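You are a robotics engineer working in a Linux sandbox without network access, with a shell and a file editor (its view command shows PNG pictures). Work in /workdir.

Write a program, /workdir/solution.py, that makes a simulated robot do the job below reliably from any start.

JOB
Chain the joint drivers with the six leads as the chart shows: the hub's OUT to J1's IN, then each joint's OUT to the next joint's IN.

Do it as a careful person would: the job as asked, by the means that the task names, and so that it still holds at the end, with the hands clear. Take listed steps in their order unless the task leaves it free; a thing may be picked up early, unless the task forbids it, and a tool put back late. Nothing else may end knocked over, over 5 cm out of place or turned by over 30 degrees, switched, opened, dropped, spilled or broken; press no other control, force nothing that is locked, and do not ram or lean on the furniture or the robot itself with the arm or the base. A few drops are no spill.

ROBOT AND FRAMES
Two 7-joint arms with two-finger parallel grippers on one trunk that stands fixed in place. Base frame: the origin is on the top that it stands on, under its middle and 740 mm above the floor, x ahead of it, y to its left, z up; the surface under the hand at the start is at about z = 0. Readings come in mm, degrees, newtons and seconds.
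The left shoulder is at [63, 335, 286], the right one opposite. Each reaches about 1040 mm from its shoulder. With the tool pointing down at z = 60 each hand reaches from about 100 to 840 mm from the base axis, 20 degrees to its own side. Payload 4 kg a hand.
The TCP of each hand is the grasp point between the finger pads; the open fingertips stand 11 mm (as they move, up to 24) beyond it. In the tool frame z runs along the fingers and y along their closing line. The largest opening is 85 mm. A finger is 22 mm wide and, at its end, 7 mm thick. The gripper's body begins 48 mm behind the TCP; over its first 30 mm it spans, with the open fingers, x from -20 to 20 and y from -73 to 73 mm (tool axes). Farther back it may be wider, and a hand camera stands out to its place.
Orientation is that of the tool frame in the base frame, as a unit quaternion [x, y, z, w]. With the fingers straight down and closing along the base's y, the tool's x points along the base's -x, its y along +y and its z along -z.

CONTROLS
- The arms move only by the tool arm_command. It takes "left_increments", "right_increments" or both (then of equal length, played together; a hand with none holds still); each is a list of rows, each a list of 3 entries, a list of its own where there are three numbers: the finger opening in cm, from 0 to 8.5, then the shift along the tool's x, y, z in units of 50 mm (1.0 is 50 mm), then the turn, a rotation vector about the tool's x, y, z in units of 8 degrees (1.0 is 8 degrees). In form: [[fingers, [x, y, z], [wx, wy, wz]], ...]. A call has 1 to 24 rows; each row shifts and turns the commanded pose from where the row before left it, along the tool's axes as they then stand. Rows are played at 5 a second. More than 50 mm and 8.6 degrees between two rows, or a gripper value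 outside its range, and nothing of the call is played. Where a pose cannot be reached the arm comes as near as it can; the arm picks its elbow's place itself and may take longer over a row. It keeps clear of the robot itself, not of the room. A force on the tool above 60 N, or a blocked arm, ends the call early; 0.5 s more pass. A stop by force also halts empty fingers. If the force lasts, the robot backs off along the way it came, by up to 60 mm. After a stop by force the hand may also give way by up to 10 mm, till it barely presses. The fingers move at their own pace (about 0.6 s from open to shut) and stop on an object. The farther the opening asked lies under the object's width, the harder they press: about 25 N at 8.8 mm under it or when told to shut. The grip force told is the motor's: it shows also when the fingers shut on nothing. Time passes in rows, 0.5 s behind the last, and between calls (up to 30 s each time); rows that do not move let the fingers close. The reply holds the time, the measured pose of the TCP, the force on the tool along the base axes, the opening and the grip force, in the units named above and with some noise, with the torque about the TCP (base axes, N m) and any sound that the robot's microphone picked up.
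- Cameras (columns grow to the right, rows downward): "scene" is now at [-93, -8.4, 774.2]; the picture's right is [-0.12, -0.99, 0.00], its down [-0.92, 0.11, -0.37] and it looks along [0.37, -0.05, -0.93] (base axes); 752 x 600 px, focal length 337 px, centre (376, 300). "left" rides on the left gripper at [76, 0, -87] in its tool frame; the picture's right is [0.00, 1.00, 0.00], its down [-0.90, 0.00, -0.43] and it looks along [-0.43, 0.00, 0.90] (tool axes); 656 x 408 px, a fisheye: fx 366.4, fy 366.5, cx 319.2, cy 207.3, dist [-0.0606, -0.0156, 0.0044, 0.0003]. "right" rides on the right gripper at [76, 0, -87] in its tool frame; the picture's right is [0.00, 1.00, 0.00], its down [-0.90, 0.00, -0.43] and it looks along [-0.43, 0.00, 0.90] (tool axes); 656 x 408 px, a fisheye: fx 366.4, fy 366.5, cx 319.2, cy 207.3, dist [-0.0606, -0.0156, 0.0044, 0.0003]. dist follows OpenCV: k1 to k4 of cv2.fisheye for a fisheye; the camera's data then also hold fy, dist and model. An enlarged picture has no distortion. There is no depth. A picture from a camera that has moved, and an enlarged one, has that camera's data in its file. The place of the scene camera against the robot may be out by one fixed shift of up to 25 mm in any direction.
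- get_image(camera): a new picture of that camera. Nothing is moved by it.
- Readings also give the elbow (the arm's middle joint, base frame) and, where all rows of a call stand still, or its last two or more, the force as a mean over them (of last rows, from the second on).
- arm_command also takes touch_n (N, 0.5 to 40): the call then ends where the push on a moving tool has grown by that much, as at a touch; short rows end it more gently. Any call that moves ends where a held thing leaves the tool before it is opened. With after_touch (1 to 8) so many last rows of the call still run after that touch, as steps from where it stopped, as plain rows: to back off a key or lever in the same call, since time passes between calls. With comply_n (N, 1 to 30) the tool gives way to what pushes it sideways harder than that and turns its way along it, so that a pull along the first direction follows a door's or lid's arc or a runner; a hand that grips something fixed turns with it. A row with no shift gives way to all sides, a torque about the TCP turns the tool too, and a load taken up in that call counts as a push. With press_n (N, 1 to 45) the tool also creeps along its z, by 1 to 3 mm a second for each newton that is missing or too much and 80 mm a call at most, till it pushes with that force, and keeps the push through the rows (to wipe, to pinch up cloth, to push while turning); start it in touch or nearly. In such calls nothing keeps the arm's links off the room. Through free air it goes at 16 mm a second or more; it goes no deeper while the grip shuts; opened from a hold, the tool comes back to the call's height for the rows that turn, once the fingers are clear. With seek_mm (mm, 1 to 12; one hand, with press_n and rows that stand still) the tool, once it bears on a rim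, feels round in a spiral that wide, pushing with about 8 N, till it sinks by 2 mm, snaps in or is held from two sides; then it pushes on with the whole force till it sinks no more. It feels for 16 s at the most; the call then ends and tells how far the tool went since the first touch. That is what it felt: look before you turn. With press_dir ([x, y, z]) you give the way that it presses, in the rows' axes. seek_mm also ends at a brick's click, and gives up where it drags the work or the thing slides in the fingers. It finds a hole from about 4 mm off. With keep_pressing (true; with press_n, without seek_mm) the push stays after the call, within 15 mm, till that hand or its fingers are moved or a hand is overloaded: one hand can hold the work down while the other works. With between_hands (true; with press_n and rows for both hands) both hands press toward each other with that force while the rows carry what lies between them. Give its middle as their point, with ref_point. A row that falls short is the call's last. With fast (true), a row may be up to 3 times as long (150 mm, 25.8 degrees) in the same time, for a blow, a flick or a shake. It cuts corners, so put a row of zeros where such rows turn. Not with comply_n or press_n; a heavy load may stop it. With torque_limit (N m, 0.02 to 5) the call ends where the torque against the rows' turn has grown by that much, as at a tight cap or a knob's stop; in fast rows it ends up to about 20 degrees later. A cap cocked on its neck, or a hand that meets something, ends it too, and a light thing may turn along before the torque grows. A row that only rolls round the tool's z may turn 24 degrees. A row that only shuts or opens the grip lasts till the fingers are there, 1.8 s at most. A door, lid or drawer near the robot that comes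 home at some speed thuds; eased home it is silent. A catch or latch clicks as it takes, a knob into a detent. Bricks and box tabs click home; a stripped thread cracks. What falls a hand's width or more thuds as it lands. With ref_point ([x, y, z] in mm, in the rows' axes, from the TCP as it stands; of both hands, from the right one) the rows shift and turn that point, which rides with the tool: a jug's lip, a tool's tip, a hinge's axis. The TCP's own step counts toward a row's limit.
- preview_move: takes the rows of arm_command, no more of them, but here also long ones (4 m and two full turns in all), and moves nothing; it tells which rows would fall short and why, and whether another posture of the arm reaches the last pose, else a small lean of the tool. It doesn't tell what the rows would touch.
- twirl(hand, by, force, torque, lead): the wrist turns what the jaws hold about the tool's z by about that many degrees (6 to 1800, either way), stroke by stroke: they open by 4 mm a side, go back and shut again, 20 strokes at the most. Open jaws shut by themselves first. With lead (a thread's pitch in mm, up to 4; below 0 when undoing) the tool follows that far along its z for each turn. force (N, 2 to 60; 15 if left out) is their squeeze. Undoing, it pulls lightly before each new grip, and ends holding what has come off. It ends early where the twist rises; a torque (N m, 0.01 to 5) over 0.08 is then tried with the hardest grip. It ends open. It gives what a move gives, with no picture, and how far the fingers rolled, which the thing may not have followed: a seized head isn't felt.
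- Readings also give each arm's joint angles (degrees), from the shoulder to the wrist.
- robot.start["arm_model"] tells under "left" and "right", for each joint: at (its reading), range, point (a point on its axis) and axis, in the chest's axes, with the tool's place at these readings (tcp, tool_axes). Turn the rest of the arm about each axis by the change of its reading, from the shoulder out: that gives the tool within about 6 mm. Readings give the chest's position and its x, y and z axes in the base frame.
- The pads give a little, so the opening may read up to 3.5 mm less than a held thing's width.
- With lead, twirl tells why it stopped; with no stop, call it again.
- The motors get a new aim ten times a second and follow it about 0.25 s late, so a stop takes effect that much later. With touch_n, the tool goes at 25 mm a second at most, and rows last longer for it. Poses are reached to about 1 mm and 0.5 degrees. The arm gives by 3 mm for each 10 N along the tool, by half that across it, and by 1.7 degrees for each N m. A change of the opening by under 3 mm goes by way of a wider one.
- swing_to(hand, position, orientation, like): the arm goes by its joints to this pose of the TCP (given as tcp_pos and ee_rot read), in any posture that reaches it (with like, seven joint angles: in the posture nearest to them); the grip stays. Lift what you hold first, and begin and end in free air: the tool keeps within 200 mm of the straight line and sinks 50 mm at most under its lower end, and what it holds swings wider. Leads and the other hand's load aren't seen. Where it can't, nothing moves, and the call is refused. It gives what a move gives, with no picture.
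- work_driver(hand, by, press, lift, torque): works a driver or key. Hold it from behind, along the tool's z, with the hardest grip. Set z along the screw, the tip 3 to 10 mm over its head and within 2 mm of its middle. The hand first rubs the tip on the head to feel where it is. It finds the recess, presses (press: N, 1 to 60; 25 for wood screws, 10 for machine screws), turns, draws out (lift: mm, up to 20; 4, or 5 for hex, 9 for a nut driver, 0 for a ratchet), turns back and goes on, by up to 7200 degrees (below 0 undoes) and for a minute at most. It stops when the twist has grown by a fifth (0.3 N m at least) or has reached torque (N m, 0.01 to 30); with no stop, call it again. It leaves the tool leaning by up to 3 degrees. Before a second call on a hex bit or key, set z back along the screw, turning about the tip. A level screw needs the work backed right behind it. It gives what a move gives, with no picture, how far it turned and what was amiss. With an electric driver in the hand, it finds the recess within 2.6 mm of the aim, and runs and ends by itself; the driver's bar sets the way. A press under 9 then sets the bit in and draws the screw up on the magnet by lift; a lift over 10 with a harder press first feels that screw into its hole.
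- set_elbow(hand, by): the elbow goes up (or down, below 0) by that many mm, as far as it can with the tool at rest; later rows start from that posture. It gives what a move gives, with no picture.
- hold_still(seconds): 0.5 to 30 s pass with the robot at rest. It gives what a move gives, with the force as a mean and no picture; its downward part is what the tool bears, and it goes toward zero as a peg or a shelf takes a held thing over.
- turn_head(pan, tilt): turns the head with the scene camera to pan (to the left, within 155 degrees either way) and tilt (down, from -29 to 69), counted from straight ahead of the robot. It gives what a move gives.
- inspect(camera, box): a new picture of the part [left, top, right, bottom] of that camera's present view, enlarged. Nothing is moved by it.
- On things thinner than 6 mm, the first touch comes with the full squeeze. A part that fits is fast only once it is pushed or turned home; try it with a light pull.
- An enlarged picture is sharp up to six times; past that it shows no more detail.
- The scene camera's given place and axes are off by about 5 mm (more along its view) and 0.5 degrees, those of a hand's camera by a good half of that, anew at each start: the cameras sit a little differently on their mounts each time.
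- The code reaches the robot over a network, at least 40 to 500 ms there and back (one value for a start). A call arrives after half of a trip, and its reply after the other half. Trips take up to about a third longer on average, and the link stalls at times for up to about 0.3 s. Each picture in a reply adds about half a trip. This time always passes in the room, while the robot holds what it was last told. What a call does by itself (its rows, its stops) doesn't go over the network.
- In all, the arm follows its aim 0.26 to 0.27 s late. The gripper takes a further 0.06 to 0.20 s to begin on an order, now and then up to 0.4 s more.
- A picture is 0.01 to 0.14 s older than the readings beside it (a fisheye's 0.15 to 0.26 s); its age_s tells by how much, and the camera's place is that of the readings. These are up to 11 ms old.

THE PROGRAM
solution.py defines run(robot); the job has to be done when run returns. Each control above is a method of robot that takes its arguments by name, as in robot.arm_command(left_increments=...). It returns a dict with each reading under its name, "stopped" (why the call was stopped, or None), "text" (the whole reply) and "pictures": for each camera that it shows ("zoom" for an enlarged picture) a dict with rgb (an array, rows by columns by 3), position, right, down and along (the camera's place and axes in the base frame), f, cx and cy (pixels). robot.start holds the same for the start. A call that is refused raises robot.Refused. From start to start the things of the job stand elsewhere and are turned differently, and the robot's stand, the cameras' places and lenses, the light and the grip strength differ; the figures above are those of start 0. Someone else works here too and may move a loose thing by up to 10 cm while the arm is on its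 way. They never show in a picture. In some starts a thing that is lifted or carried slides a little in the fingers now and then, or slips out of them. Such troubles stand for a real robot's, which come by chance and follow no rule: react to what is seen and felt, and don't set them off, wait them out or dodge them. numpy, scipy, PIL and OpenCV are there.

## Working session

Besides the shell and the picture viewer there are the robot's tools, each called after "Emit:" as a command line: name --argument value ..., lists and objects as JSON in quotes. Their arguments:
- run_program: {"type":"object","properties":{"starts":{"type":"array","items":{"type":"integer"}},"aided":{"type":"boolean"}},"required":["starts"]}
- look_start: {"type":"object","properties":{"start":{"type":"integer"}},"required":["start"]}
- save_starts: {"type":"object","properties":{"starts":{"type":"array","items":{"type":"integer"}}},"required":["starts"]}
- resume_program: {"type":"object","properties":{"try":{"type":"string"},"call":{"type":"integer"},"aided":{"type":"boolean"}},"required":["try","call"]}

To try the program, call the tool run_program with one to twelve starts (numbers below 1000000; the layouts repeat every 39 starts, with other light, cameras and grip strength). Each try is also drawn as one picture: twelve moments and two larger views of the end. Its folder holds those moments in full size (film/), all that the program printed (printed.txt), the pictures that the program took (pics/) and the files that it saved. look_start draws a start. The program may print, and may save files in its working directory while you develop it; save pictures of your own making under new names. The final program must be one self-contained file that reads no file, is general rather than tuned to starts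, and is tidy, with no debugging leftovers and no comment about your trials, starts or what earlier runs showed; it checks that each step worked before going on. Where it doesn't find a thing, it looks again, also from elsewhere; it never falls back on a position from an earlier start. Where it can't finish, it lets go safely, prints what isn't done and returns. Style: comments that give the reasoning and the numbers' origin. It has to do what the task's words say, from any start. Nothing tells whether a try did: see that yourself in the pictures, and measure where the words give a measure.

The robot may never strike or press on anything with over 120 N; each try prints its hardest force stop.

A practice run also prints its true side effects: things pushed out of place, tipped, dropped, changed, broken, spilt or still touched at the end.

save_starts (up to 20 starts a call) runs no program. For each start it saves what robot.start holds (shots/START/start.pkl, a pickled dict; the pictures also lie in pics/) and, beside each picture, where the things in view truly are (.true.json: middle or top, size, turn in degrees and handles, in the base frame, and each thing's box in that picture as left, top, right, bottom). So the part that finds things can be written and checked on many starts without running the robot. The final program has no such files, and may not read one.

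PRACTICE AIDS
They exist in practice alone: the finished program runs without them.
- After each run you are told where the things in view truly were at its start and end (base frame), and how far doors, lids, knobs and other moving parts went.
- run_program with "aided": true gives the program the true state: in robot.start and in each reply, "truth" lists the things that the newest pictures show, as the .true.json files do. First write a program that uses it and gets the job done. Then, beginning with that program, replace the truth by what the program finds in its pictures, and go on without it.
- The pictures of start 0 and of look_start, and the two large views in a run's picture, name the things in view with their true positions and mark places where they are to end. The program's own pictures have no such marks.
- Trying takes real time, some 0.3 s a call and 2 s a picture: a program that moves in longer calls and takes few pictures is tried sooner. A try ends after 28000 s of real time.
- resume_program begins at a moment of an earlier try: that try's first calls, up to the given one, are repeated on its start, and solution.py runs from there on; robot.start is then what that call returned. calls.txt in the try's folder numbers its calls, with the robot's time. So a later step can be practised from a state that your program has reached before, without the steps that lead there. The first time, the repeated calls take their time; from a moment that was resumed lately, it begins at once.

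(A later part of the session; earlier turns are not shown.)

```bash
cd /workdir && sed -n 1,330p src/p4_job.py
```

```text
# ---------------------------------------------------------------------------- the job

# One way to handle a plug. If it isn't direct, the plug is only brought to where it is handier.
Move = namedtuple("Move", "cost arm plug handle socket grip direct")


class Job:
    # Loose plugs travel with their axis this high: over the seated ones and their cables.
    CARRY_Z = 72.0
    # Wide enough to pass a plug with 3.5 mm to spare, narrow enough to fit between two sockets' plugs.
    OPENING = 22.0

    def __init__(self, robot):
        self.robot, self.readings = robot, robot.start
        self.arms = [Arm(self, "right"), Arm(self, "left")]
        self.arm = None         # the arm at work; the other one is parked
        self.row = None
        self.loose = {colour: [] for colour in LEADS}   # the loose plugs as last seen
        self.seated = {}        # socket: colour of the plug that is home in it
        self.leads = {}         # link: colour of its lead
        self.misses = []        # (plug, grip) of the grasps that failed
        self.sounds = []

    def call(self, control, **arguments):
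        self.readings = getattr(self.robot, control)(**arguments)
        self.sounds += [line for line in self.readings["text"].splitlines() if line.startswith("heard")]
        return self.readings

    def heard(self, sound):
        """Whether that sound has come since it was last asked for."""
        count = len(self.sounds)
        self.sounds = [line for line in self.sounds if sound not in line]
        return len(self.sounds) < count

    def enlarge(self, camera, picture, points, margin):
        """An enlarged picture of the part of this one that holds the points."""
        pixels, size = picture.pixel(points), picture.rgb.shape[1::-1]
        low = np.clip(pixels.min(0) - margin, 0, np.subtract(size, 40))
        high = np.clip(pixels.max(0) + margin, low + 40, size)
        reply = self.robot.inspect(camera=camera, box=[int(v) for v in (*low, *high)])
        return Picture(reply["pictures"]["zoom"], picture.eye - picture.data["position"])

    def use(self, arm):
        """Bring this arm in, after parking the other."""
        if arm is self.arm:
            return
        if self.arm is not None and not self.arm.park():
            raise GaveUp(f"the {self.arm.hand} arm can't get out of the way")
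        self.arm = arm
        if not arm.unpark():
            raise GaveUp(f"the {arm.hand} arm can't get to the bench")
        for y in (0, -60, 60):
            if arm.camera_error is None:
                arm.go(Pose((200, y, 240), 0, 0))
                arm.calibrate()

    def look_from(self, pose):
        """A picture from this pose over the bench, or from as near to it as the hand gets."""
        # Each arm works best across the trunk.
        if self.arm is None or pose.point[1] * self.arm.side > 200:
            self.use(self.arms[0] if pose.point[1] > 0 else self.arms[1])
        arm, middle = self.arm, np.array([240, -100 * self.arm.side, pose.point[2] + 20])
        arm.rise(110)
        arm.opening = 85.0
        for share in np.linspace(0, 1, 9):
            view = shifted(pose, share * (middle - pose.point))
            way = arm.route(view) if arm.may_reach(view, 12) else None
            if way is not None:
                break
        else:
            arm.rise(300)
            arm.unpark()
            way = []
        arm.go(*way, view)
        return arm.picture()

    def look_down(self, x, y, height, pitch=15):
        """A picture with the camera over this point. Leant by 15 degrees it looks nearly straight down."""
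        pose = Pose(np.array([max(x, 90), y, height]), 0, pitch)
        return self.look_from(shifted(pose, tool_axes(pose) @ [-76, 0, 87]))

    def look_at_row(self, aside, height=150):
        """Over the boxes' fronts the sockets show in the middle of the picture, clear of the fingers."""
        return self.look_from(Pose(self.row.point(-10, aside, height), self.row.yaw, 0))

    # ------------------------------------------------------------------ finding things

    def read_labels(self):
        """The rough row and the scene picture that it was read from."""
        for head in (None, (0, 62), (-20, 55), (20, 55)):
            if head:
                self.call("turn_head", pan=head[0], tilt=head[1])
            whole = Picture(self.robot.get_image(camera="scene")["pictures"]["scene"])
            scene = self.enlarge("scene", whole, [(x, y, 0) for x in (0, 400) for y in (-480, 380)], 5)
            rough = read_row(scene) or read_row(whole)
            if rough:
                return rough, scene
        raise GaveUp("the labels of the boxes can't be read")

    def measure_row(self):
        """Measure the free sockets with a hand's camera."""
        self.use(self.arm or self.arms[0])
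        sightings = []
        for height in (150, 190):
            for across in (-110, 30, 170):
                picture = self.look_at_row(-across * self.arm.side - self.row.middle[1], height)
                sightings += [item for item in find_sockets(picture, self.row).items() if item[0] not in self.seated]
            row = fit_row(self.row, sightings)
            if row:
                return row
        return None

    def find_things(self):
        self.row, scene = self.read_labels()
        row = self.measure_row()
        if row is None:
            raise GaveUp("the sockets can't be made out")
        # The row also shows how far the scene camera is out, so its picture gives the leads' places.
        scene.eye, self.row = scene.eye + row.middle - self.row.middle, row
        finder = self.finder(scene, (90, -50), (380, 1000))
        for colour in LEADS:
            self.loose[colour] = finder.find(colour, 1.0)[:2]

    def finder(self, picture, middle, size, step=1.0):
        """A PlugFinder for the bench, blind to the boxes, the seated plugs and the robot itself."""
        plan = Plan(picture, (*middle, LYING_Z), size, step)
        plan.hide([self.row.point(x, y, z) for x in (0, 65) for y in (-320, 320) for z in (0, BOX_TOP)])
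        for socket in self.seated:
            plan.hide(on_plug(self.row.seated(socket), corners((-30, 0, 9, 9, 7, 7))))
        ring = FOOT_RADIUS * np.array([turn("z", angle)[:, 0] for angle in range(0, 360, 30)])
        for foot in FEET:
            plan.hide(np.vstack([foot + ring, foot + ring + (0, 0, 30)]))
        if picture.eye[2] > BRACKET[1][2] + 30:
            plan.hide([(x, y, z) for x, _, _ in BRACKET for _, y, _ in BRACKET for _, _, z in BRACKET])
        if picture.eye[2] < 600:
            for outline in self.arm.finger_outlines():
                plan.hide(outline)
        return PlugFinder(plan, wood_tint(picture, self.row))

    def locate(self, link):
        """The loose plugs of a link's lead and the view that shows them; it looks further till it has them."""
        colour, face = self.leads[link], self.row.middle[0]
        wanted = sum(socket not in self.seated for socket in link)
        expected = np.mean([p.y for p in self.loose[colour] or map(self.row.seated, link)])
        sweep = sorted(range(-300, 301, 150), key=lambda y: abs(y - expected))
        # Upright, the camera sees to the foot of the boxes; leant by 35 degrees it looks back past the mast.
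        views = ([(face - 105, expected, 15), (face - 80, expected - 60, 0), (150, expected + 60, 35)]
                 + [(x, y, pitch) for x, pitch in ((face - 105, 15), (150, 35), (face - 80, 0)) for y in sweep])
        best = [], None
        for count, (x, y, pitch) in enumerate(views):
            finder = self.finder(self.look_down(x, y, 320, pitch), (110, y), (380, 600))
            best = max(best, (finder.find(colour)[:wanted], finder), key=lambda found: len(found[0]))
            if len(best[0]) == wanted or best[0] and count >= 2:
                self.loose[colour] = best[0]
                return best
        raise GaveUp(f"no loose {colour} plug can be found")

    def look_closely(self, plug):
        """The plug seen from straight above, where hanging cables show in their true places, or None."""
        x, y, _ = on_plug(plug, [-25, 0, 0])
        finder = self.finder(self.look_down(x, y, 240), (x - 20, y), (240, 300), 0.7)
        near = [p for p in finder.find(plug.colour, 0.25) if gap(p, plug) < 20]
        return self.clutter(finder, min(near, key=lambda p: gap(p, plug))) if near else None

    def clutter(self, finder, plug):
        # A lead that is plugged in keeps within 70 mm of its two sockets, left and right.
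        spans = {colour: np.sort([self.row.seated(socket).y for socket in link]) + (-70, 70)
                 for link, colour in self.leads.items() if any(socket in self.seated for socket in link)}
        return Clutter(finder, plug, spans)

    def choose_lead(self, link):
        """The free lead for this link, such that all leads still to come travel least."""
        links = [other for other in LINKS if other not in self.leads]
        colours = [colour for colour in LEADS if colour not in self.leads.values()]

        def travel(colour, other):
            middle = np.mean([self.row.seated(socket).y for socket in other])
            return abs(np.mean([p.y for p in self.loose[colour]]) - middle) if self.loose[colour] else 300.0

        _, choice = linear_sum_assignment([[travel(c, other) ** 2 for c in colours] for other in links])
        return colours[choice[links.index(link)]]

    def proud(self, picture, socket, colour):
        """How far the plug in this socket stands out from home, or None if there is none."""
        home = self.row.seated(socket, colour)
        plan = Plan(picture, body_middle(home), (90, 60), 0.5, home.heading)
        return PlugFinder(plan, wood_tint(picture, self.row)).proud(home)

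    # ------------------------------------------------------------------ planning a move

    def grips(self, clutter):
        """(cost, handle, grip) for the ways to grip a lying plug."""
        plug, options = clutter.plug, []
        for handle, back in clutter.holds():
            tips = on_plug(handle, [-back, 0, 0])
            # A poor fit means that the plug lies askew or on its twin; then the cable is the safer hold.
            base = 4 + back / 20 if back > 25 else (4 if back < 8 else (back - 14) / 6) + 12 * (plug.score < 0.6)
            for pitch in (0, 10, -10, 20, -20, 30, 40, 50):
                cost = base + abs(pitch) / 10 + clutter.in_the_way(handle, back, pitch)
                for grip in (Grip(back, pitch, False), Grip(back, pitch, True)):
                    missed = sum(5 * (np.linalg.norm(on_plug(m.handle, [-m.grip.back, 0, 0]) - tips) < 8)
                                 + 2 * (m.grip[1:] == grip[1:]) for m in self.misses if gap(m.plug, plug) < 10)
                    options.append((cost + 3 * grip.reverse + missed, handle, grip))
        return options

    def approach(self, grip, handle):
        """Poses from above the hanging cables down to the grasp."""
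        return [drawn_back(grip.pose(handle), mm) for mm in (60, 30, 0)]

    def gets_at(self, arm, grip, handle, margin=0.0):
        return all(arm.may_reach(pose, margin) and is_clear(pose, self.row, self.seated)
                   for pose in self.approach(grip, handle))

    def carry(self, grip, plug, goal):
        """Poses that lift a held plug, carry it and lower it to the goal."""
        lift = self.CARRY_Z - plug.z
        up = drawn_back(grip.pose(plug), lift) if grip.pitch > 20 else shifted(grip.pose(plug), [0, 0, lift])
        return [up, grip.pose(goal._replace(z=self.CARRY_Z)), grip.pose(goal)]

    def before(self, socket):
        """A plug lined up with the socket, its nose 5 mm short of it."""
        return drawn_out(self.row.seated(socket), 17)

    def inserts(self, arm, grip, socket):
        """Whether this grip suits the push into the socket; the nose jams if it leans."""
        poses = [grip.pose(self.before(socket)), grip.pose(self.row.seated(socket))]
        return grip.on_body and all(arm.may_reach(pose) and is_clear(pose, self.row) for pose in poses)

    def pairings(self, plugs, link):
        """(plug, socket, cost). Left goes to left, so that the lead doesn't twist into a loop."""
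        sockets = sorted((s for s in link if s not in self.seated), key=self.row.aside)
        if len(plugs) < len(sockets):
            sockets = [min(sockets, key=lambda s: abs(self.row.seated(s).y - plugs[0].y))]
        if len(plugs) == 1:
            return [(plugs[0], sockets[0], 0.0)]
        # Better the end whose move spreads the lead than the one that is pushed across the other.
        return [(plug, socket, max(0.0, outward * (plug.y - self.row.seated(socket).y)) / 25)
                for plug, socket, outward in zip(sorted(plugs, key=lambda p: p.y), sockets, (-1, 1))]

    def plan(self, choices):
        """The cheapest move that the robot can make, and the way to it, given (clutter, socket, cost)."""
        moves = []
        for clutter, socket, extra in choices:
            for cost, handle, grip in self.grips(clutter):
                for arm in self.arms:
                    moves.append(Move(cost + extra + 8, arm, clutter.plug, handle, socket, grip, False))
                    if grip.on_body:
                        moves.append(Move(cost + extra, arm, clutter.plug, handle, socket, grip, True))
        while moves:
            move = min(moves, key=lambda m: m.cost + 2.5 * (m.arm is not self.arm))
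            moves.remove(move)
            _, arm, plug, handle, socket, grip, direct = move
            if not self.gets_at(arm, grip, handle) or direct and not self.inserts(arm, grip, socket):
                continue
            self.use(arm)
            path = self.approach(grip, handle)
            if direct:
                path += self.carry(grip, plug, self.before(socket)) + [grip.pose(self.row.seated(socket))]
            way = arm.route(*path)
            if way is not None:
                return move, way
            # Grips that differ only by a few mm along the plug stand or fall together.
            moves = [m for m in moves if (m.arm, m.handle, m.grip[1:], m.direct) != (arm, handle, grip[1:], direct)]
        raise GaveUp(f"no hand gets at the {choices[0][0].plug.colour} plug")

    def handiness(self, spot, socket, clutter):
        """The cost of taking a plug from this spot to the socket."""
        grips = (Grip(back, pitch, reverse) for reverse in (False, True) for pitch in (0, 10, 20) for back in (14, 23))
        # The margin allows for the plug springing back a little when it is let go.
        costs = (grip.pitch / 10 + 3 * grip.reverse for grip in grips for arm in self.arms
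                 if self.gets_at(arm, grip, spot, 8) and self.inserts(arm, grip, socket))
        return next(costs, 20) + clutter.crowding(spot)

    # ------------------------------------------------------------------ handling a plug

    def pick(self, move, way):
        """Grip the plug or its cable. True if the fingers stop at its width."""
        arm, grip = move.arm, move.grip
        above, _, grasp = self.approach(grip, move.handle)
        arm.opening = self.OPENING
        if not arm.go(*way, above):
            return False
        if not arm.go(grasp, step=5, touch_n=6) and arm.point[2] > grasp.point[2] + 3:
            return False
        arm.fingers(0.0)
        return 13.9 < arm.width < 16.5 if grip.back < 25 else 1.0 < arm.width < 6.5

    def slide_out(self, move, clutter):
        """Slide the held plug over the bench, out from under other leads. Returns the move from there on."""
        _, arm, plug, handle, socket, grip, _ = move
        options = []
        for angle in range(-100, 101, 25):
            for length in (20, 35, 50, 70):
                dx, dy, _ = -length * turn("z", handle.heading + angle)[:, 0]
                spot, goal = (p._replace(x=p.x + dx, y=p.y + dy) for p in (plug, handle))
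                if self.gets_at(arm, grip, goal):
                    # Pulled sideways by a long stretch of cable, the plug lags behind.
                    cost = clutter.in_the_way(handle, grip.back, grip.pitch, goal) + abs(angle) * grip.back / 2000
                    cost += clutter.covers(spot, grip.back) / 5 if move.direct else self.handiness(spot, socket, clutter)
                    options.append((cost + length / 30, spot, goal._replace(z=LYING_Z + 2)))
        for _, spot, goal in sorted(options)[:6]:
            if arm.allows(grip.pose(goal)):
                arm.go(grip.pose(goal), step=5, touch_n=7)
                return move._replace(plug=spot, handle=goal)
        return move

    def let_go(self):
        """Open just wide enough to clear the plug and draw back, feeling for a cable on a finger."""
        arm = self.arm
        arm.fingers(self.OPENING)
        goal = drawn_back(arm.pose, 60)
        for _ in range(3):
            if arm.go(goal, step=5, touch_n=5):
                return
            # Giving way to its pull slackens the cable, so that it drops off the opened fingers.
            pull = arm.reading("contact_force") * (1, 1, 0)
            give = 12 * pull / max(np.linalg.norm(pull), 1.0)
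            arm.opening = 45.0
            arm.go(shifted(arm.pose, give), step=4, touch_n=7)
            goal = shifted(goal, give)
        arm.go(goal, step=5)

    def insert(self, grip, socket):
        """Push the held plug, which stands before the socket, home. True if it snapped in."""
        arm, forward = self.arm, turn("z", self.row.yaw)[:, 0]
        self.heard("snap")
        # The nose rubs with about 11 N and latches below 20 N. If it misses, the hand feels for the hole.
        for options in ({}, {"seek_mm": 4}, {"seek_mm": 8}):
            arm.go(grip.pose(self.before(socket)), step=4)
            arm.press(forward, 22, 2.4, **options)
```

```bash
cd /workdir && sed -n '331,$p' src/p4_job.py; cat src/dev.py
```

```text
            if self.heard("snap"):
                return True
        arm.go(grip.pose(self.before(socket)), step=4)
        return False

    def put_down(self, move, clutter):
        """Lay the held plug on a free spot from which one grip takes it on to the socket."""
        _, arm, plug, handle, socket, grip, _ = move
        anchors = [self.row.seated(s) for s, colour in self.seated.items() if colour == plug.colour]
        spots = [Plug(plug.colour, *self.row.point(ahead, left, LYING_Z), self.row.yaw, 0.0)
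                 for ahead in range(-35, -136, -20) for left in range(-320, 321, 16)]
        # The cable between the boots is about 300 mm long.
        options = [(self.handiness(spot, socket, clutter) + gap(spot, plug) / 60, spot) for spot in spots
                   if all(gap(spot, other) < 220 for other in (plug, *anchors)) and self.gets_at(arm, grip, spot)]
        for _, spot in sorted(options)[:25]:
            path = self.carry(grip, handle, spot._replace(z=LYING_Z + 20))
            if arm.allows(*path):
                arm.go(*path, step=20)
                break
        else:
            spot = handle
        arm.go(grip.pose(spot._replace(z=LYING_Z + 1)), step=4, touch_n=5)
        self.loose[plug.colour] = [spot]

    def plug_in(self, link):
        """One attempt to get one more end of this link's lead into its socket."""
        plugs, survey = self.locate(link)
        planned, _ = self.plan([(self.clutter(survey, plug), socket, cost)
                                for plug, socket, cost in self.pairings(plugs, link)])
        clutter = self.look_closely(planned.plug)
        if clutter is None:
            if not any(gap(miss.plug, planned.plug) < 5 for miss in self.misses):
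                self.misses.append(planned)
                return
            # It hasn't been moved, as two surveys agree; the close view just doesn't show it.
            clutter = self.clutter(survey, planned.plug)
        move, way = self.plan([(clutter, planned.socket, 0.0)])
        if not self.pick(move, way):
            self.misses.append(move)
            self.let_go()
            return
        # A cable that lies over the plug would ride along, and a plug on a long stretch of cable would dangle.
        if clutter.covers(move.plug, move.grip.back) > 15 or move.grip.back > 50:
            move = self.slide_out(move, clutter)
            self.loose[move.plug.colour] = [move.plug]
            if not move.grip.on_body:
                self.let_go()
                return
        seated = move.direct and self.take_to_socket(move)
        if not seated and move.arm.width > 1.0:
            here = self.before(move.socket)._replace(colour=move.plug.colour)
            self.put_down(move._replace(plug=here, handle=here) if move.direct else move,
                          self.clutter(survey, planned.plug))
        self.let_go()
        if seated:
            self.seated[move.socket] = move.plug.colour
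            # The lead's other plug has been dragged along by part of the way.
            dragged = (self.before(move.socket).y - move.plug.y) / 3
            self.loose[move.plug.colour] = [p._replace(y=p.y + dragged) for p in plugs if p is not planned.plug]
            self.check([move.socket])

    def take_to_socket(self, move):
        """Carry the held plug to its socket and push it home. True if it snapped in."""
        arm, grip, before = move.arm, move.grip, self.before(move.socket)
        *across, _ = self.carry(grip, move.handle, before)
        return (arm.go(*across, step=20) and arm.go(grip.pose(before), step=5, touch_n=7)
                and arm.width > 10 and self.insert(grip, move.socket))

    def push_home(self, socket, out):
        """Grip a plug that stands out of its socket by so many mm and press it in."""
        plug = drawn_out(self.row.seated(socket), out)
        for arm in sorted(self.arms, key=lambda a: a is not self.arm):
            for grip in (Grip(back, pitch, False) for pitch in (0, 10, -10, 20) for back in (14, 23)):
                if self.inserts(arm, grip, socket):
                    self.use(arm)
                    arm.opening = self.OPENING
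                    if arm.allows(*self.approach(grip, plug)):
                        arm.go(self.approach(grip, plug)[0])
                        arm.go(grip.pose(plug), step=5, touch_n=6)
                        arm.fingers(0.0)
                        arm.press(turn("z", self.row.yaw)[:, 0], 22, 2.0)
                        return self.let_go()
        return None

    def check(self, sockets):
        """Look at these seated plugs; press in one that stands out and strike off one that is gone."""
        picture, middle = None, np.inf
        for socket in sorted(sockets, key=self.row.aside):
            aside, colour = self.row.aside(socket), self.seated[socket]
            if abs(aside - middle) > 60:
                middle = aside + (50 if len(sockets) > 1 else 0)
                picture = self.look_at_row(middle)
            out = self.proud(picture, socket, colour)
            if out is None or out > 3:
                out = self.proud(self.look_at_row(aside, 130), socket, colour)
            if out is None:
                del self.seated[socket]
            elif out > 3:
                self.push_home(socket, out)

    def open_links(self):
        return [link for link in LINKS if not all(socket in self.seated for socket in link)]

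    def work(self):
        for arm in self.arms[::-1]:
            arm.park()
        self.find_things()
        attempts = dict.fromkeys(LINKS, 0)
        while self.open_links():
            link = self.open_links()[0]
            if link not in self.leads:
                self.leads[link] = self.choose_lead(link)
            attempts[link] += 1
            if attempts[link] > 12:
                raise GaveUp(f"the {self.leads[link]} lead won't go in")
            self.plug_in(link)
            # A plug that is pulled out pops.
            if self.heard("pop") or not self.open_links():
                self.check(list(self.seated))


def run(robot):
    job = Job(robot)
    try:
        job.work()
    except (GaveUp, robot.Refused) as reason:
        print("Stopped:", reason)
    if job.arm is not None:
        job.let_go()
        job.arm.park()
    missing = [" ".join(socket) for link in LINKS for socket in link if socket not in job.seated]
    print("Not plugged: " + ", ".join(missing) if missing else "The chain is complete.")


# ======================= DEV ONLY =======================
import pickle, time, traceback, builtins
np.set_printoptions(precision=1, suppress=True, linewidth=250)
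_LOG = open('dev.log', 'w')
def _log(*a):
    builtins.print(*a, file=_LOG, flush=True)
def print(*a):
    _log('PRINT', *a); builtins.print(*a)
def _f(v):
    if isinstance(v, Plug): return f'{(v.colour or "-")[:3]}({v.x:.1f},{v.y:.1f},{v.z:.0f},h{v.heading:.1f},s{v.score:.2f})'
    if isinstance(v, Pose): return f'P({v.point[0]:.1f},{v.point[1]:.1f},{v.point[2]:.1f},y{v.yaw:.0f},p{v.pitch:.0f})'
    if isinstance(v, Move): return f'M({v.cost:.1f} {v.arm.hand} {_f(v.plug)} {v.socket} {_f(v.grip)} {v.direct})'
    if isinstance(v, Clutter): return 'C:' + _f(v.plug)
    if isinstance(v, Grip): return 'G'+str(tuple(v))
    if isinstance(v, Arm): return v.hand
    if isinstance(v, (PlugFinder, Picture, Job)): return '_'
    if isinstance(v, Row): return f'Row({v.middle},{v.yaw:.2f})'
    if isinstance(v, (list, tuple)): return '[' + ' '.join(map(_f, v)) + ']'
    if isinstance(v, (float, np.floating)): return f'{v:.1f}'
    return str(v)
class _Robot:
    def __init__(s, r):
        s._r = r; s.start = r.start; s.Refused = r.Refused; s.n = 0; s.t = 0; s.stops = []; s.pops = 0; s.cut = False
    def __getattr__(s, name):
        fn = getattr(s._r, name)
        def call(**kw):
            s.n += 1
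            if s.t > DEV_LIMIT and not s.cut:
                s.cut = True; raise GaveUp('dev time limit')
            try: r = fn(**kw)
            except s.Refused as e:
                _log(f'   #{s.n} {name} REFUSED {e}'); raise
            h = kw.get('hand') or ('left' if 'left_increments' in kw else 'right')
            if 't' in r and h + '_tcp_pos' in r:
                s.t = r['t']
                extra = [l for l in r['text'].split('\n') if not l.startswith(('t:', 'left', 'right', 'chest', 'head'))]
                s.pops += 'pop' in r['text']
                _log(f'   #{s.n} t{r["t"]:.0f} {name[:5]} {h[0]}', {k: v for k, v in kw.items() if k in ('touch_n', 'press_n', 'seek_mm')} or '', np.array(r[h + '_tcp_pos']), 'F', np.array(r[h + '_contact_force']), 'w', r[h + '_grip_width'], 'q', np.round(r[h + '_joint angles']).astype(int), r['stopped'] or '', ' / '.join(extra)[:200])
            elif name == 'preview_move':
                _log(f'   #{s.n} preview {h[0]}', r['text'][:200].replace('\n', ' / '))
            else:
                _log(f'   #{s.n} {name} {kw}')
            return r
        return call
_count = {}
def _trace(cls, name):
    fn = getattr(cls, name)
    def w(*a, **k):
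        _log('>', name, *map(_f, a[1:]))
        r = fn(*a, **k)
        _log('<', name, _f(r))
        _count[name] = _count.get(name, 0) + 1
        return r
    setattr(cls, name, w)
for _n in DEV_TRACE:
    if hasattr(Job, _n): _trace(Job, _n)
_run = run
_init = Job.__init__
def _keep(self, robot):
    global _job
    _job = self; _init(self, robot)
Job.__init__ = _keep
def run(robot):
    r = _Robot(robot)
    try:
        _run(r)
    except Exception:
        _log(traceback.format_exc()); builtins.print(traceback.format_exc()[-600:])
    try:
        _log('ROW', _f(_job.row), [a.camera_error for a in _job.arms])
        z = robot.inspect(camera='scene', box=[200, 190, 560, 450])['pictures']['zoom']['rgb']
        cv2.imwrite('end.png', np.asarray(z)[:, :, ::-1])
    except Exception:
        _log(traceback.format_exc())
    builtins.print('seated', len(_job.seated), 'pops', r.pops, 't', int(r.t), *[f'{k}:{v}' for k, v in _count.items() if k in ('plug_in', 'insert', 'put_down', 'slide_out', 'push_home')], 'miss', len(_job.misses))
```

```bash
cd /workdir && cat sm.py mo.py ends.py lg.sh; ls runs | tail -12; python3 sm.py 014_start36; python3 sm.py 014_start9
```

```text
import sys,re
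# one line per attempt
for run in sys.argv[1].split(','):
    lo=int(sys.argv[2]) if len(sys.argv)>2 else 0; hi=int(sys.argv[3]) if len(sys.argv)>3 else 999
    print('==',run); cur=None; out=[]; t=0; n=0
    for i,l in enumerate(open(f'runs/{run}/dev.log')):
        m=re.match(r'\s+#(\d+) t(\d+)',l)
        if m: n,t=m.groups()
        if l.startswith('> plug_in'): cur=[f'{len(out)} L{i+1} #{n} t{t}']; out.append(cur)
        if cur is None: continue
        if l.startswith('> pick'):
            m=re.search(r'M\((\S+) (\w)\w+ (\w+)\((\S+?)\.\d,(\S+?)\.\d,\d+,h(\S+?)\.\d,s(\S+?)\) \(\'(\w+)\', \'(\w)\w+\'\) G\((\S+), (\S+), (\w)\w+\) (\w)',l); c,a,col,x,y,h,sc,b,p,bk,pi,rv,d=m.groups()
            cur.append(f'{a} {col}({x},{y},h{h},{sc}) {b}{p} c{c} g{bk}/{pi}{"R" if rv=="T" else ""} {"dir" if d=="T" else "stg"}')
        if l.startswith('< pick False'): cur.append('MISS')
        if l.startswith('< look_closely None'): cur.append('NOTSEEN')
        if l.startswith('< slide_out'): m=re.search(r'\w+\((\S+?)\.\d,(\S+?)\.\d',l[18:]); cur.append(f'slide({m.group(1)},{m.group(2)})')
        if l.startswith('> put_down'): cur.append('put')
        if l.startswith('> push_home'): cur.append('PUSH')
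        if l.startswith('< proud None'): cur.append('GONE')
        if l.startswith('< insert'): cur.append('in' if 'True' in l else 'NOT-IN')
        if 'heard: pop' in l: cur.append(f'POP#{n}')
        if 'left the tool' in l: cur.append(f'slip#{n}')
        if 'changed by as' in l: cur.append(f'touch#{n}')
        if 'passed its limit' in l: cur.append(f'FORCE#{n}')
        if 'seek_mm' in l: cur.append('seek')
        if re.search(r't\d+ swing',l): cur.append('~')
    for c in out[lo:hi]: print(' '.join(c))
import sys,cv2,numpy as np,glob,re
# mo.py RUN n n n ... : montage of the pictures taken at these dev.log call numbers (nearest later picture)
run=sys.argv[1]
log=[int(m.group(1)) for m in re.finditer(r'#(\d+) (?:get_image|inspect)',open(f'runs/{run}/dev.log').read())]
pics=[f for f in sorted(glob.glob(f'runs/{run}/pics/*.png'),key=lambda f:int(f.split('/')[-1].split('_')[0])) if not f.split('/')[-1].startswith('000')]
ims=[]
for n in map(int,sys.argv[2:]):
    i=next(i for i,k in enumerate(log) if k>=n)
    im=cv2.resize(cv2.imread(pics[i]),(656,408),interpolation=cv2.INTER_AREA); cv2.putText(im,f'#{log[i]}',(5,400),0,0.7,(0,255,0),2); ims.append(im); print(log[i],pics[i])
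if len(ims)%2: ims.append(ims[0]*0)
cv2.imwrite('tmp/m.png',np.vstack([np.hstack(ims[i:i+2]) for i in range(0,len(ims),2)]))
import cv2,numpy as np,sys
run=sys.argv[1]; ims=[]
for s in sys.argv[2:]:
    im=cv2.imread(f'runs/{run}_start{s}/end.png'); h,w=im.shape[:2]
    im=cv2.resize(im[int(h*.12):int(h*.80),int(w*.03):int(w*.99)],(640,328),interpolation=cv2.INTER_AREA); cv2.putText(im,s,(5,24),0,0.8,(0,160,0),2); ims.append(im)
while len(ims)%2: ims.append(ims[0]*0)
cv2.imwrite('tmp/m.png',np.vstack([np.hstack(ims[i:i+2]) for i in range(0,len(ims),2)]))
#!/bin/bash
# lg.sh RUN [from [to]] : the trace without the call lines
grep -n "" runs/$1/dev.log | sed -n "${2:-1},${3:-\$}p" | grep -E "^[0-9]+:(< (plan|pick|insert|locate)|> (put_down|push_home|plug_in)|PRINT|.*(heard|stopped|Trace|REFUSED|force))" | sed -e 's/ q \[[^]]*\]//' | cut -c1-${W:-170}
012_start1
012_start25
012_start36
013_start0
014_start0
014_start1
014_start18
014_start21
014_start25
014_start31
014_start36
014_start9
== 014_start36
0 L23 #19 t37 r red(182,156,h3,0.89) J1I c0.5 g17/0 dir in
1 L60 #40 t78 r red(183,214,h51,0.87) HUBO c0.5 g17/0 dir in
2 L97 #61 t116 r whi(110,46,h16,0.85) J2I c10.0 g14/20 stg put
3 L129 #80 t149 r whi(150,117,h0,0.85) J2I c0.5 g17/0 dir in
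4 L171 #105 t192 r whi(131,-9,h-26,0.80) J1O c10.0 g14/20 stg put
5 L204 #125 t227 r whi(233,-57,h-37,0.86) J1O c2.7 g14/-10 dir seek seek NOT-IN put
6 L249 #154 t294 r whi(235,-58,h-38,0.85) J1O c1.1 g14/-10 dir seek seek NOT-IN put
7 L294 #183 t352 r whi(236,-51,h-37,0.79) J1O c14.8 g14/-10 dir seek seek NOT-IN put
8 L341 #214 t421 r whi(239,-47,h-33,0.71) J1O c16.3 g3/-20 stg put touch#229
9 L372 #231 t453 r whi(215,-57,h-39,0.85) J1O c1.1 g17/0 dir in
10 L410 #252 t493 r blu(207,-16,h15,0.98) J3I c0.5 g17/0 dir in
11 L447 #273 t529 r blu(196,34,h44,0.92) J2O c14.8 g55/0 stg slide(200,-15)
12 L480 #293 t560 r blu(208,-11,h32,0.98) J2O c0.5 g17/0 dir in
13 L518 #314 t598 ~ ~ l yel(191,-149,h1,0.88) J3O c0.5 g17/0 dir in
14 L564 #344 t656 l yel(207,-76,h29,0.86) J4I c0.5 g17/0 dir in
15 L601 #365 t694 l gre(126,-163,h3,0.93) J4O c0.5 g17/0 dir in
16 L642 #390 t734 l gre(140,-234,h-63,0.91) J5I c0.5 g17/0 dir in
17 L681 #413 t774 l pur(177,-347,h-16,0.82) J5O c5.5 g23/10R dir in
18 L727 #443 t831 l pur(240,-275,h10,0.94) J6I c20.2 g85/10R stg ~
== 014_start9
0 L24 #20 t27 r red(28,142,h-4,0.91) J1I c0.5 g17/0 dir in
1 L63 #43 t62 r red(59,235,h69,0.95) HUBO c9.0 g14/-10 stg put
2 L107 #74 t92 r red(127,229,h43,0.94) HUBO c9.0 g14/-10 stg put
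3 L188 #141 t132 r red(130,222,h40,0.94) HUBO c0.5 g17/0 dir in
4 L230 #166 t168 r whi(144,166,h3,0.90) J2I c0.5 g17/0 dir in
5 L271 #191 t201 r whi(159,77,h-152,0.50) J1O c83.9 g3/10 stg touch#205 MISS
6 L298 #207 t224 r whi(158,76,h-148,0.48) J1O c95.9 g3/10 stg touch#218 MISS
7 L323 #220 t248 r whi(175,89,h-26,0.62) J1O c40.3 g23/0 dir touch#231 MISS
8 L348 #233 t268 ~
```

```bash
cd /workdir && sed -n 204,249p runs/014_start36/dev.log | cut -c1-260 | sed -e 's/ q \[[^]]*\]//'; python3 mo.py 014_start36 126 129 155 158
```

```text
> plug_in [[J1 OUT] [J2 IN]]
> locate [[J1 OUT] [J2 IN]]
   #126 t228 arm_c r  [224.9 -60.8 109.9] F [-0.6  0.4 -0.5] w 21.9  
   #127 preview r every row is in reach
   #128 t230 arm_c r  [211.9 -60.8 216.8] F [-0.6 -0.1  0.5] w 85.1  
   #129 get_image {'camera': 'right'}
< locate [[whi(233.0,-56.6,7,h-38.5,s0.76)] _]
> plan [[C:whi(233.0,-56.6,7,h-38.5,s0.76) [J1 OUT] 0.0]]
   #130 preview r every row is in reach
< plan [M(1.2 right whi(233.0,-56.6,7,h-38.5,s0.76) ('J1', 'OUT') G(14, -10, False) True) []]
> look_closely whi(233.0,-56.6,7,h-38.5,s0.76)
   #131 preview r every row is in reach
   #132 t235 arm_c r  [263.6 -42.  136.9] F [0.1 0.2 0.2] w 85.1  
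   #133 get_image {'camera': 'right'}
< look_closely C:whi(233.9,-57.3,7,h-37.0,s0.86)
> plan [[C:whi(233.9,-57.3,7,h-37.0,s0.86) [J1 OUT] 0.0]]
   #134 preview r every row is in reach
< plan [M(2.7 right whi(233.9,-57.3,7,h-37.0,s0.86) ('J1', 'OUT') G(14, -10, False) True) []]
> pick M(2.7 right whi(233.9,-57.3,7,h-37.0,s0.86) ('J1', 'OUT') G(14, -10, False) True) []
   #135 t240 arm_c r  [210.1 -40.4  87.5] F [ 0.2  0.6 -0.8] w 22.6  
   #136 t243 arm_c r {'touch_n': 6} [219.1 -46.1  28.6] F [-0.5  1.   0.7] w 22.6  
   #137 t245 arm_c r  [219.1 -45.9  28.7] F [-0.3  0.2  1. ] w 15.2  
< pick True
   #138 t249 arm_c r  [230.3   8.   93.9] F [ 0.  -0.1  0.4] w 15.2  
   #139 t251 arm_c r {'touch_n': 7} [230.7   8.7  61.9] F [-0.6 -0.5  0.1] w 15.2  
> insert G(14, -10, False) [J1 OUT]
   #140 t252 arm_c r  [230.7   8.8  61.9] F [-0.1  0.2  0. ] w 15.2  
   #141 t256 arm_c r {'press_n': 22} [242.    8.1  64.3] F [-21.1   0.3   7.7] w 15.2  
   #142 t258 arm_c r {'press_n': 1.5} [241.6   8.4  63.5] F [-2.4  0.4  3.2] w 15.2  
   #143 t260 arm_c r  [230.9   7.8  59.9] F [-0.1  0.7 -0.5] w 15.2  
   #144 t266 arm_c r {'press_n': 22, 'seek_mm': 4} [242.6   7.6  65.7] F [-2.1  0.8  0.9] w 14.9 stopped in row 12 (right hand): it sank and bears again, or is held from two sides; the commanded pose is now the measured one the 
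   #145 t269 arm_c r {'press_n': 1.5} [242.3   7.6  65.7] F [ 0.5 -0.5  0.1] w 14.9  
   #146 t270 arm_c r  [231.3   8.4  62.1] F [0.6 0.2 0. ] w 14.9  
   #147 t274 arm_c r {'press_n': 22, 'seek_mm': 8} [241.6   8.2  64.2] F [-1.2  0.5 -1.6] w 14.9 stopped in row 12 (right hand): it sank and bears again, or is held from two sides; the commanded pose is now the measured one the 
   #148 t276 arm_c r {'press_n': 1.5} [241.7   8.2  64.3] F [-1.6 -0.6 -0.7] w 14.9  
   #149 t277 arm_c r  [231.2   8.2  62.1] F [-0.7  0.2  0.7] w 14.9  
< insert False
> put_down M(2.7 right whi(249.2,8.1,40,h-0.0,s1.00) ('J1', 'OUT') G(14, -10, False) True) C:whi(233.0,-56.6,7,h-38.5,s0.76)
   #150 preview r every row is in reach
   #151 t282 arm_c r  [213.2 -59.4  49. ] F [-0.5 -0.8 -0.4] w 14.9  
   #152 t284 arm_c r {'touch_n': 5} [212.5 -59.9  29.4] F [ 0.2 -0.4  0.5] w 14.9  
< put_down None
   #153 t290 arm_c r  [212.5 -59.7  29.7] F [0.  1.1 0.4] w 22.0  
   #154 t294 arm_c r {'touch_n': 5} [202.9 -59.7  89.3] F [ 0.4 -0.4 -0.7] w 22.0  
< plug_in None
> plug_in [[J1 OUT] [J2 IN]]
129 runs/014_start36/pics/157_right.png
129 runs/014_start36/pics/157_right.png
158 runs/014_start36/pics/190_right.png
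158 runs/014_start36/pics/190_right.png
```

View /workdir/tmp/m.png

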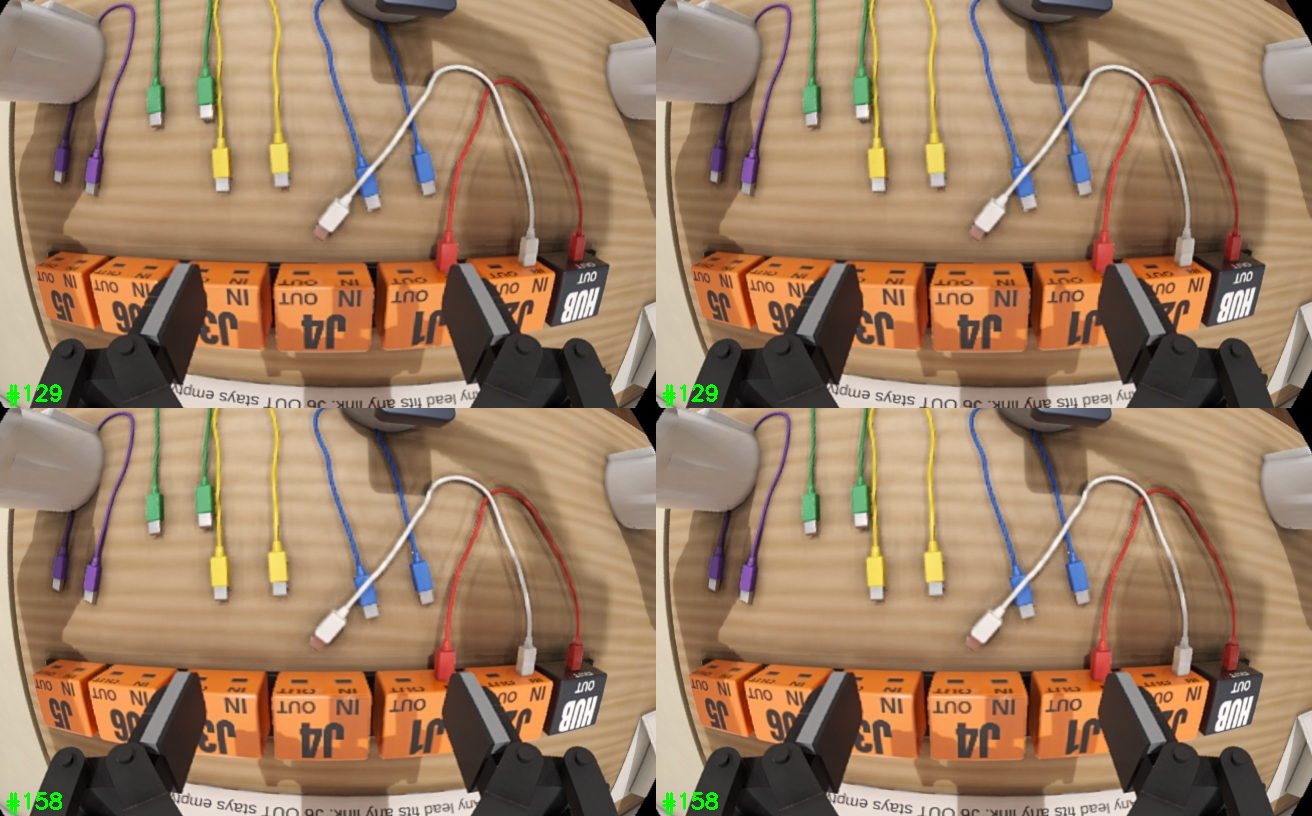

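```bash
cd /workdir && python3 sm.py 014_start31,014_start18,014_start21,014_start25; python3 mo.py 014_start9 168 172 193 199
```

```text
== 014_start31
0 L26 #22 t33 r red(204,179,h26,0.80) J1I c0.5 g17/0 dir in
1 L63 #43 t72 r red(200,214,h31,0.84) HUBO c0.5 g17/0 dir in
2 L104 #68 t109 r whi(214,101,h-21,0.86) J2I c0.5 g17/0 dir in
3 L147 #95 t149 r whi(194,57,h-20,0.91) J1O c28.7 g145/10 stg touch#110 slide(170,101)
4 L180 #115 t179 r whi(136,49,h-57,0.82) J1O c13.0 g14/40 stg put
5 L217 #138 t217 r whi(190,58,h-37,0.89) J1O c19.1 g85/10 stg slide(198,77)
6 L247 #154 t242 r whi(193,69,h-40,0.86) J1O c0.5 g17/0 dir in
7 L289 #179 t282 r blu(213,-38,h7,0.98) J3I c0.5 g17/0 dir in
8 L326 #200 t313 r blu(238,28,h26,0.81) J2O c17.8 g95/10 stg slide(226,-20)
9 L361 #222 t342 r blu(224,-11,h28,0.97) J2O c0.5 g17/0 dir in
10 L401 #245 t376 r yel(186,-138,h-7,0.90) J4I c2.5 g23/10 dir MISS
11 L429 #262 t399 ~ ~ l yel(186,-137,h-9,0.90) J4I c1.0 g14/-10 dir MISS
12 L473 #294 t448 l yel(186,-139,h-11,0.91) J4I c6.5 g23/0 dir MISS
13 L503 #312 t474 l yel(186,-140,h-11,0.89) J4I c7.0 g14/-20 dir MISS
14 L529 #326 t498 l yel(151,-188,h-34,0.90) J3O c6.5 g23/-10 dir MISS
15 L559 #344 t526 l yel(150,-190,h-34,0.91) J3O c6.6 g23/0 dir MISS
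16 L585 #358 t551 l yel(150,-191,h-36,0.91) J3O c11.8 g14/-10 dir touch#369 MISS
17 L610 #371 t573 l yel(186,-140,h-11,0.90) J4I c13.0 g14/-10 dir MISS
18 L640 #389 t602 l yel(185,-142,h-12,0.90) J4I c13.5 g23/0 dir MISS
19 L666 #403 t624 l yel(150,-191,h-35,0.90) J3O c12.7 g23/10 dir MISS
20 L696 #421 t653 l yel(186,-143,h-12,0.91) J4I c15.0 g3/0R stg MISS
21 L724 #437 t682 l yel(185,-143,h-11,0.91) J4I c16.2 g45/20 stg put slip#452 ~
== 014_start18
0 L29 #25 t42 r red(176,206,h-20,0.86) J1I c0.5 g17/0 dir in
1 L75 #55 t96 r red(200,258,h55,0.88) HUBO c0.5 g17/0 dir in
2 L119 #83 t144 r whi(142,118,h-17,0.87) J2I c0.5 g17/0 dir in
3 L162 #110 t190 r whi(150,19,h-54,0.87) J1O c9.0 g14/10 stg put touch#133
4 L200 #135 t233 r whi(215,79,h-7,0.89) J1O c0.5 g17/0 dir in
5 L246 #164 t280 r blu(232,3,h1,0.86) J2O c25.9 g105/20 stg slide(218,-11)
6 L279 #184 t310 r blu(220,-0,h5,0.98) J2O c16.1 g55/10 stg slide(208,-16)
7 L320 #211 t349 r blu(213,-23,h-11,0.95) J2O c0.8 g17/0 dir in
8 L366 #240 t395 r blu(232,-49,h-28,0.90) J3I c0.5 g17/0 dir in
9 L414 #272 t444 r yel(147,-112,h-24,0.68) J4I c20.6 g75/30 stg touch#286 slide(141,-93)
10 L446 #291 t473 r yel(142,-89,h-22,0.85) J4I c2.5 g23/10 dir in
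11 L496 #324 t525 ~ ~ l yel(138,-151,h-51,0.82) J3O c0.5 g17/0 dir in
12 L555 #365 t599 l gre(204,-200,h-26,0.91) J5I c1.0 g14/-10 dir in
13 L609 #401 t654 l gre(222,-118,h20,0.79) J4O c14.6 g45/0 stg slide(213,-69)
14 L642 #421 t687 l gre(192,-53,h60,0.87) J4O c13.8 g20/0 dir slide(211,-60) touch#447 put
15 L695 #458 t748 l gre(192,-210,h-38,0.63) J4O c0.5 g17/0 dir MISS
16 L727 #478 t778 l gre(189,-213,h-42,0.62) J4O c6.0 g14/-10 dir MISS
17 L760 #499 t811 l gre(187,-214,h-45,0.63) J4O c2.5 g23/10 dir MISS
18 L797 #524 t850 ~
== 014_start21
0 L31 #27 t45 r red(169,185,h36,0.89) J1I c0.5 g17/0 dir in
1 L75 #55 t86 r red(139,227,h60,0.88) HUBO c0.5 g17/0 dir in
2 L115 #79 t121 r whi(96,64,h-4,0.85) J2I c11.0 g14/30 stg put
3 L156 #107 t160 r whi(95,9,h-25,0.61) J1O c12.0 g14/40 stg put touch#126
4 L191 #128 t193 r whi(121,116,h6,0.85) J1O c0.5 g17/0 dir in
5 L239 #159 t236 r whi(89,202,h57,0.85) J2I c0.5 g17/0 dir in
6 L284 #188 t276 ~ ~ l blu(143,-67,h32,0.98) J3I c9.0 g14/10 stg put
7 L332 #223 t327 l blu(181,-91,h6,0.98) J3I c0.5 g17/0 dir in
8 L384 #258 t369 l blu(116,-23,h51,0.87) J2O c18.2 g105/-10 stg MISS
9 L417 #280 t394 l blu(116,-23,h52,0.88) J2O c18.5 g125/0 stg slide(151,-59)
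10 L455 #304 t425 l blu(120,-42,h64,0.90) J2O c15.8 g55/-10 stg slide(96,-86)
11 L485 #320 t448 l blu(97,-86,h62,0.90) J2O c9.0 g14/-10 stg put
12 L522 #343 t481 l blu(130,-88,h30,0.98) J2O c0.5 g17/0 dir seek in
13 L573 #377 t541 l yel(198,-168,h-31,0.59) J4I c14.2 g45/0 stg put
14 L607 #398 t573 l yel(179,-134,h0,0.88) J4I c2.0 g14/-20 dir in
15 L651 #425 t610 l yel(153,-194,h-62,0.85) J3O c27.5 g135/20 stg slide(134,-201)
16 L686 #447 t640 l yel(156,-192,h-65,0.83) J3O c17.2 g85/10 stg slide(107,-183) touch#465
17 L720 #467 t672 l yel(135,-182,h-66,0.84) J3O c19.6 g85/10 stg touch#486 touch#489 slide(100,-189)
18 L759 #492 t706 l yel(117,-193,h-74,0.84) J3O c0.5 g17/0 dir in
19 L806 #522 t751 l gre(177,-235,h-3,0.95) J4O c5.0 g20/-10R dir in
20 L862 #562 t801 l gre(172,-287,h-37,0.93) J5I c18.8 g115/-10 stg MISS
21 L1037 #726 t843 FORCE#739 ~ ~ ~
== 014_start25
0 L32 #28 t46 r red(144,177,h-29,0.84) J1I c0.5 g17/0 dir in
1 L83 #63 t94 r red(183,234,h51,0.87) HUBO c0.5 g17/0 dir in
2 L126 #90 t131 r whi(220,72,h-11,0.89) J1O c0.5 g17/0 dir in
3 L170 #118 t167 r whi(256,133,h-0,0.79) J2I c0.5 g17/0 dir seek seek NOT-IN put touch#157
4 L226 #159 t253 r whi(256,130,h15,0.75) J2I c1.0 g14/-10 dir slip#176
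5 L257 #178 t278 r whi(253,135,h18,0.74) J2I c1.0 g14/-10 dir seek seek NOT-IN put touch#216
6 L313 #218 t358 r whi(234,135,h16,0.88) J2I c0.5 g17/0 dir in
7 L360 #248 t397 r blu(199,2,h2,0.98) J2O c15.8 g55/10 stg slide(194,-16)
8 L396 #271 t422 r blu(194,-16,h0,0.98) J2O c2.5 g23/10 dir in
9 L447 #305 t464 r blu(204,-54,h-39,0.93) J3I c0.5 g17/0 dir in
10 L492 #334 t502 r yel(232,-81,h0,0.87) J4I c2.0 g14/-20 dir in
11 L538 #364 t540 r yel(233,-136,h-15,0.84) J3O c17.2 g85/10 stg slide(210,-110)
12 L573 #386 t568 r yel(207,-131,h-34,0.88) J3O c17.8 g95/10 stg slide(223,-100)
13 L611 #410 t599 r yel(212,-114,h-40,0.92) J3O c32.5 g17/0 dir slide(204,-95) in touch#439
14 L664 #444 t645 ~ ~ l gre(228,-236,h9,0.95) J5I c0.5 g17/0 dir in
15 L719 #483 t702 l gre(222,-182,h26,0.92) J4O c0.5 g17/0 dir in
16 L756 #504 t732 l pur(195,-366,h11,0.92) J5O c3.5 g17/0R dir in
17 L803 #535 t779 l pur(240,-268,h11,0.93) J6I c20.8 g95/10R stg slide(224,-237)
18 L844 #563 t812 l pur(231,-243,h20,0.92) J6I c0.5 g17/0 dir in ~
172 runs/014_start9/pics/197_right.png
172 runs/014_start9/pics/197_right.png
195 runs/014_start9/pics/222_right.png
202 runs/014_start9/pics/230_right.png
```

View /workdir/tmp/m.png

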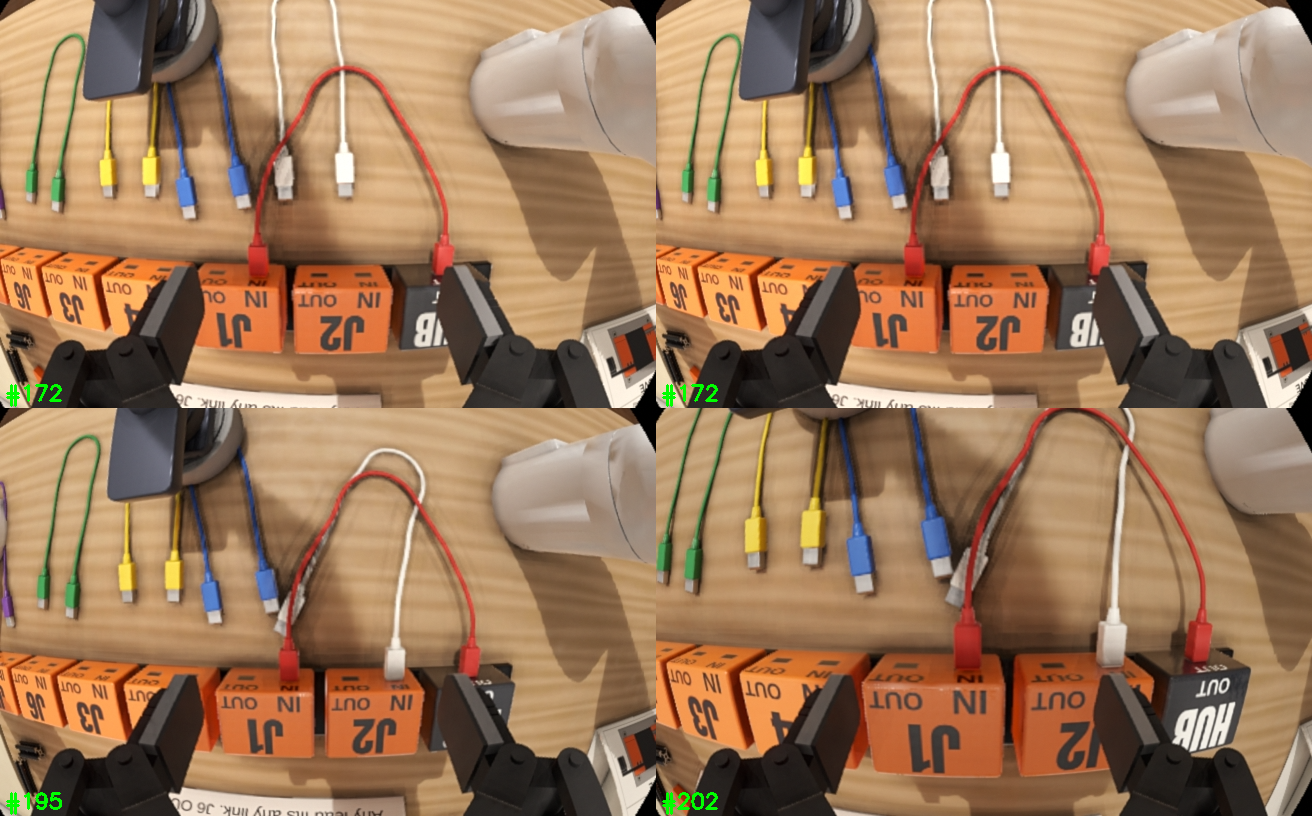

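```bash
cd /workdir && grep -n "pick\|w [0-9]" runs/014_start31/dev.log | sed -n '/#25[0-9]/,/#263/p' | cut -c1-150 | sed -e 's/ q \[[^]]*\]//' | head -20;  python3 mo.py 014_start31 246 253 333 440; cp tmp/m.png tmp/m1.png; python3 mo.py 014_start18 402 422 459 465
```

```text
412:   #252 t382 arm_c r  [ 211.8 -135.7  134.6] F [-0.1  0.   0. ] w 85.3  
413:   #253 t383 arm_c r  [ 211.9 -135.6  134.8] F [-0.4 -0.3 -0.1] w 85.3  
414:   #254 t384 arm_c r  [ 211.6 -134.3  136.1] F [-0.6  0.7  0.1] w 85.3  
420:> pick M(2.5 right yel(186.1,-138.3,7,h-7.5,s0.90) ('J4', 'IN') G(23, 10, False) True) []
421:   #257 t387 arm_c r  [ 176.9 -136.7   87.1] F [ 0.6 -0.4 -0.2] w 22.4  
422:   #258 t391 arm_c r {'touch_n': 6} [ 168.3 -134.7   28.1] F [ 0.4  0.6 -0.6] w 22.4  
423:   #259 t393 arm_c r  [ 168.4 -134.6   28.3] F [0.1 0.8 0. ] w 13.2  
424:< pick False
425:   #260 t394 arm_c r  [ 168.5 -134.6   28.2] F [0.1 0.  0.2] w 22.1  
426:   #261 t398 arm_c r {'touch_n': 5} [ 179.3 -136.2   87.4] F [-0.4 -0.1 -1.2] w 22.1  
427:   #262 t399 arm_c r  [ 179.2 -136.4   87.2] F [0.7 0.  0.2] w 22.1  
431:   #263 t400 arm_c r  [ 179.4 -135.4  110.2] F [ 0.5 -0.2  1.2] w 22.1  
246 runs/014_start31/pics/285_right.png
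255 runs/014_start31/pics/294_right.png
336 runs/014_start31/pics/381_left.png
442 runs/014_start31/pics/492_left.png
402 runs/014_start18/pics/450_left.png
427 runs/014_start18/pics/476_left.png
466 runs/014_start18/pics/517_left.png
466 runs/014_start18/pics/517_left.png
```

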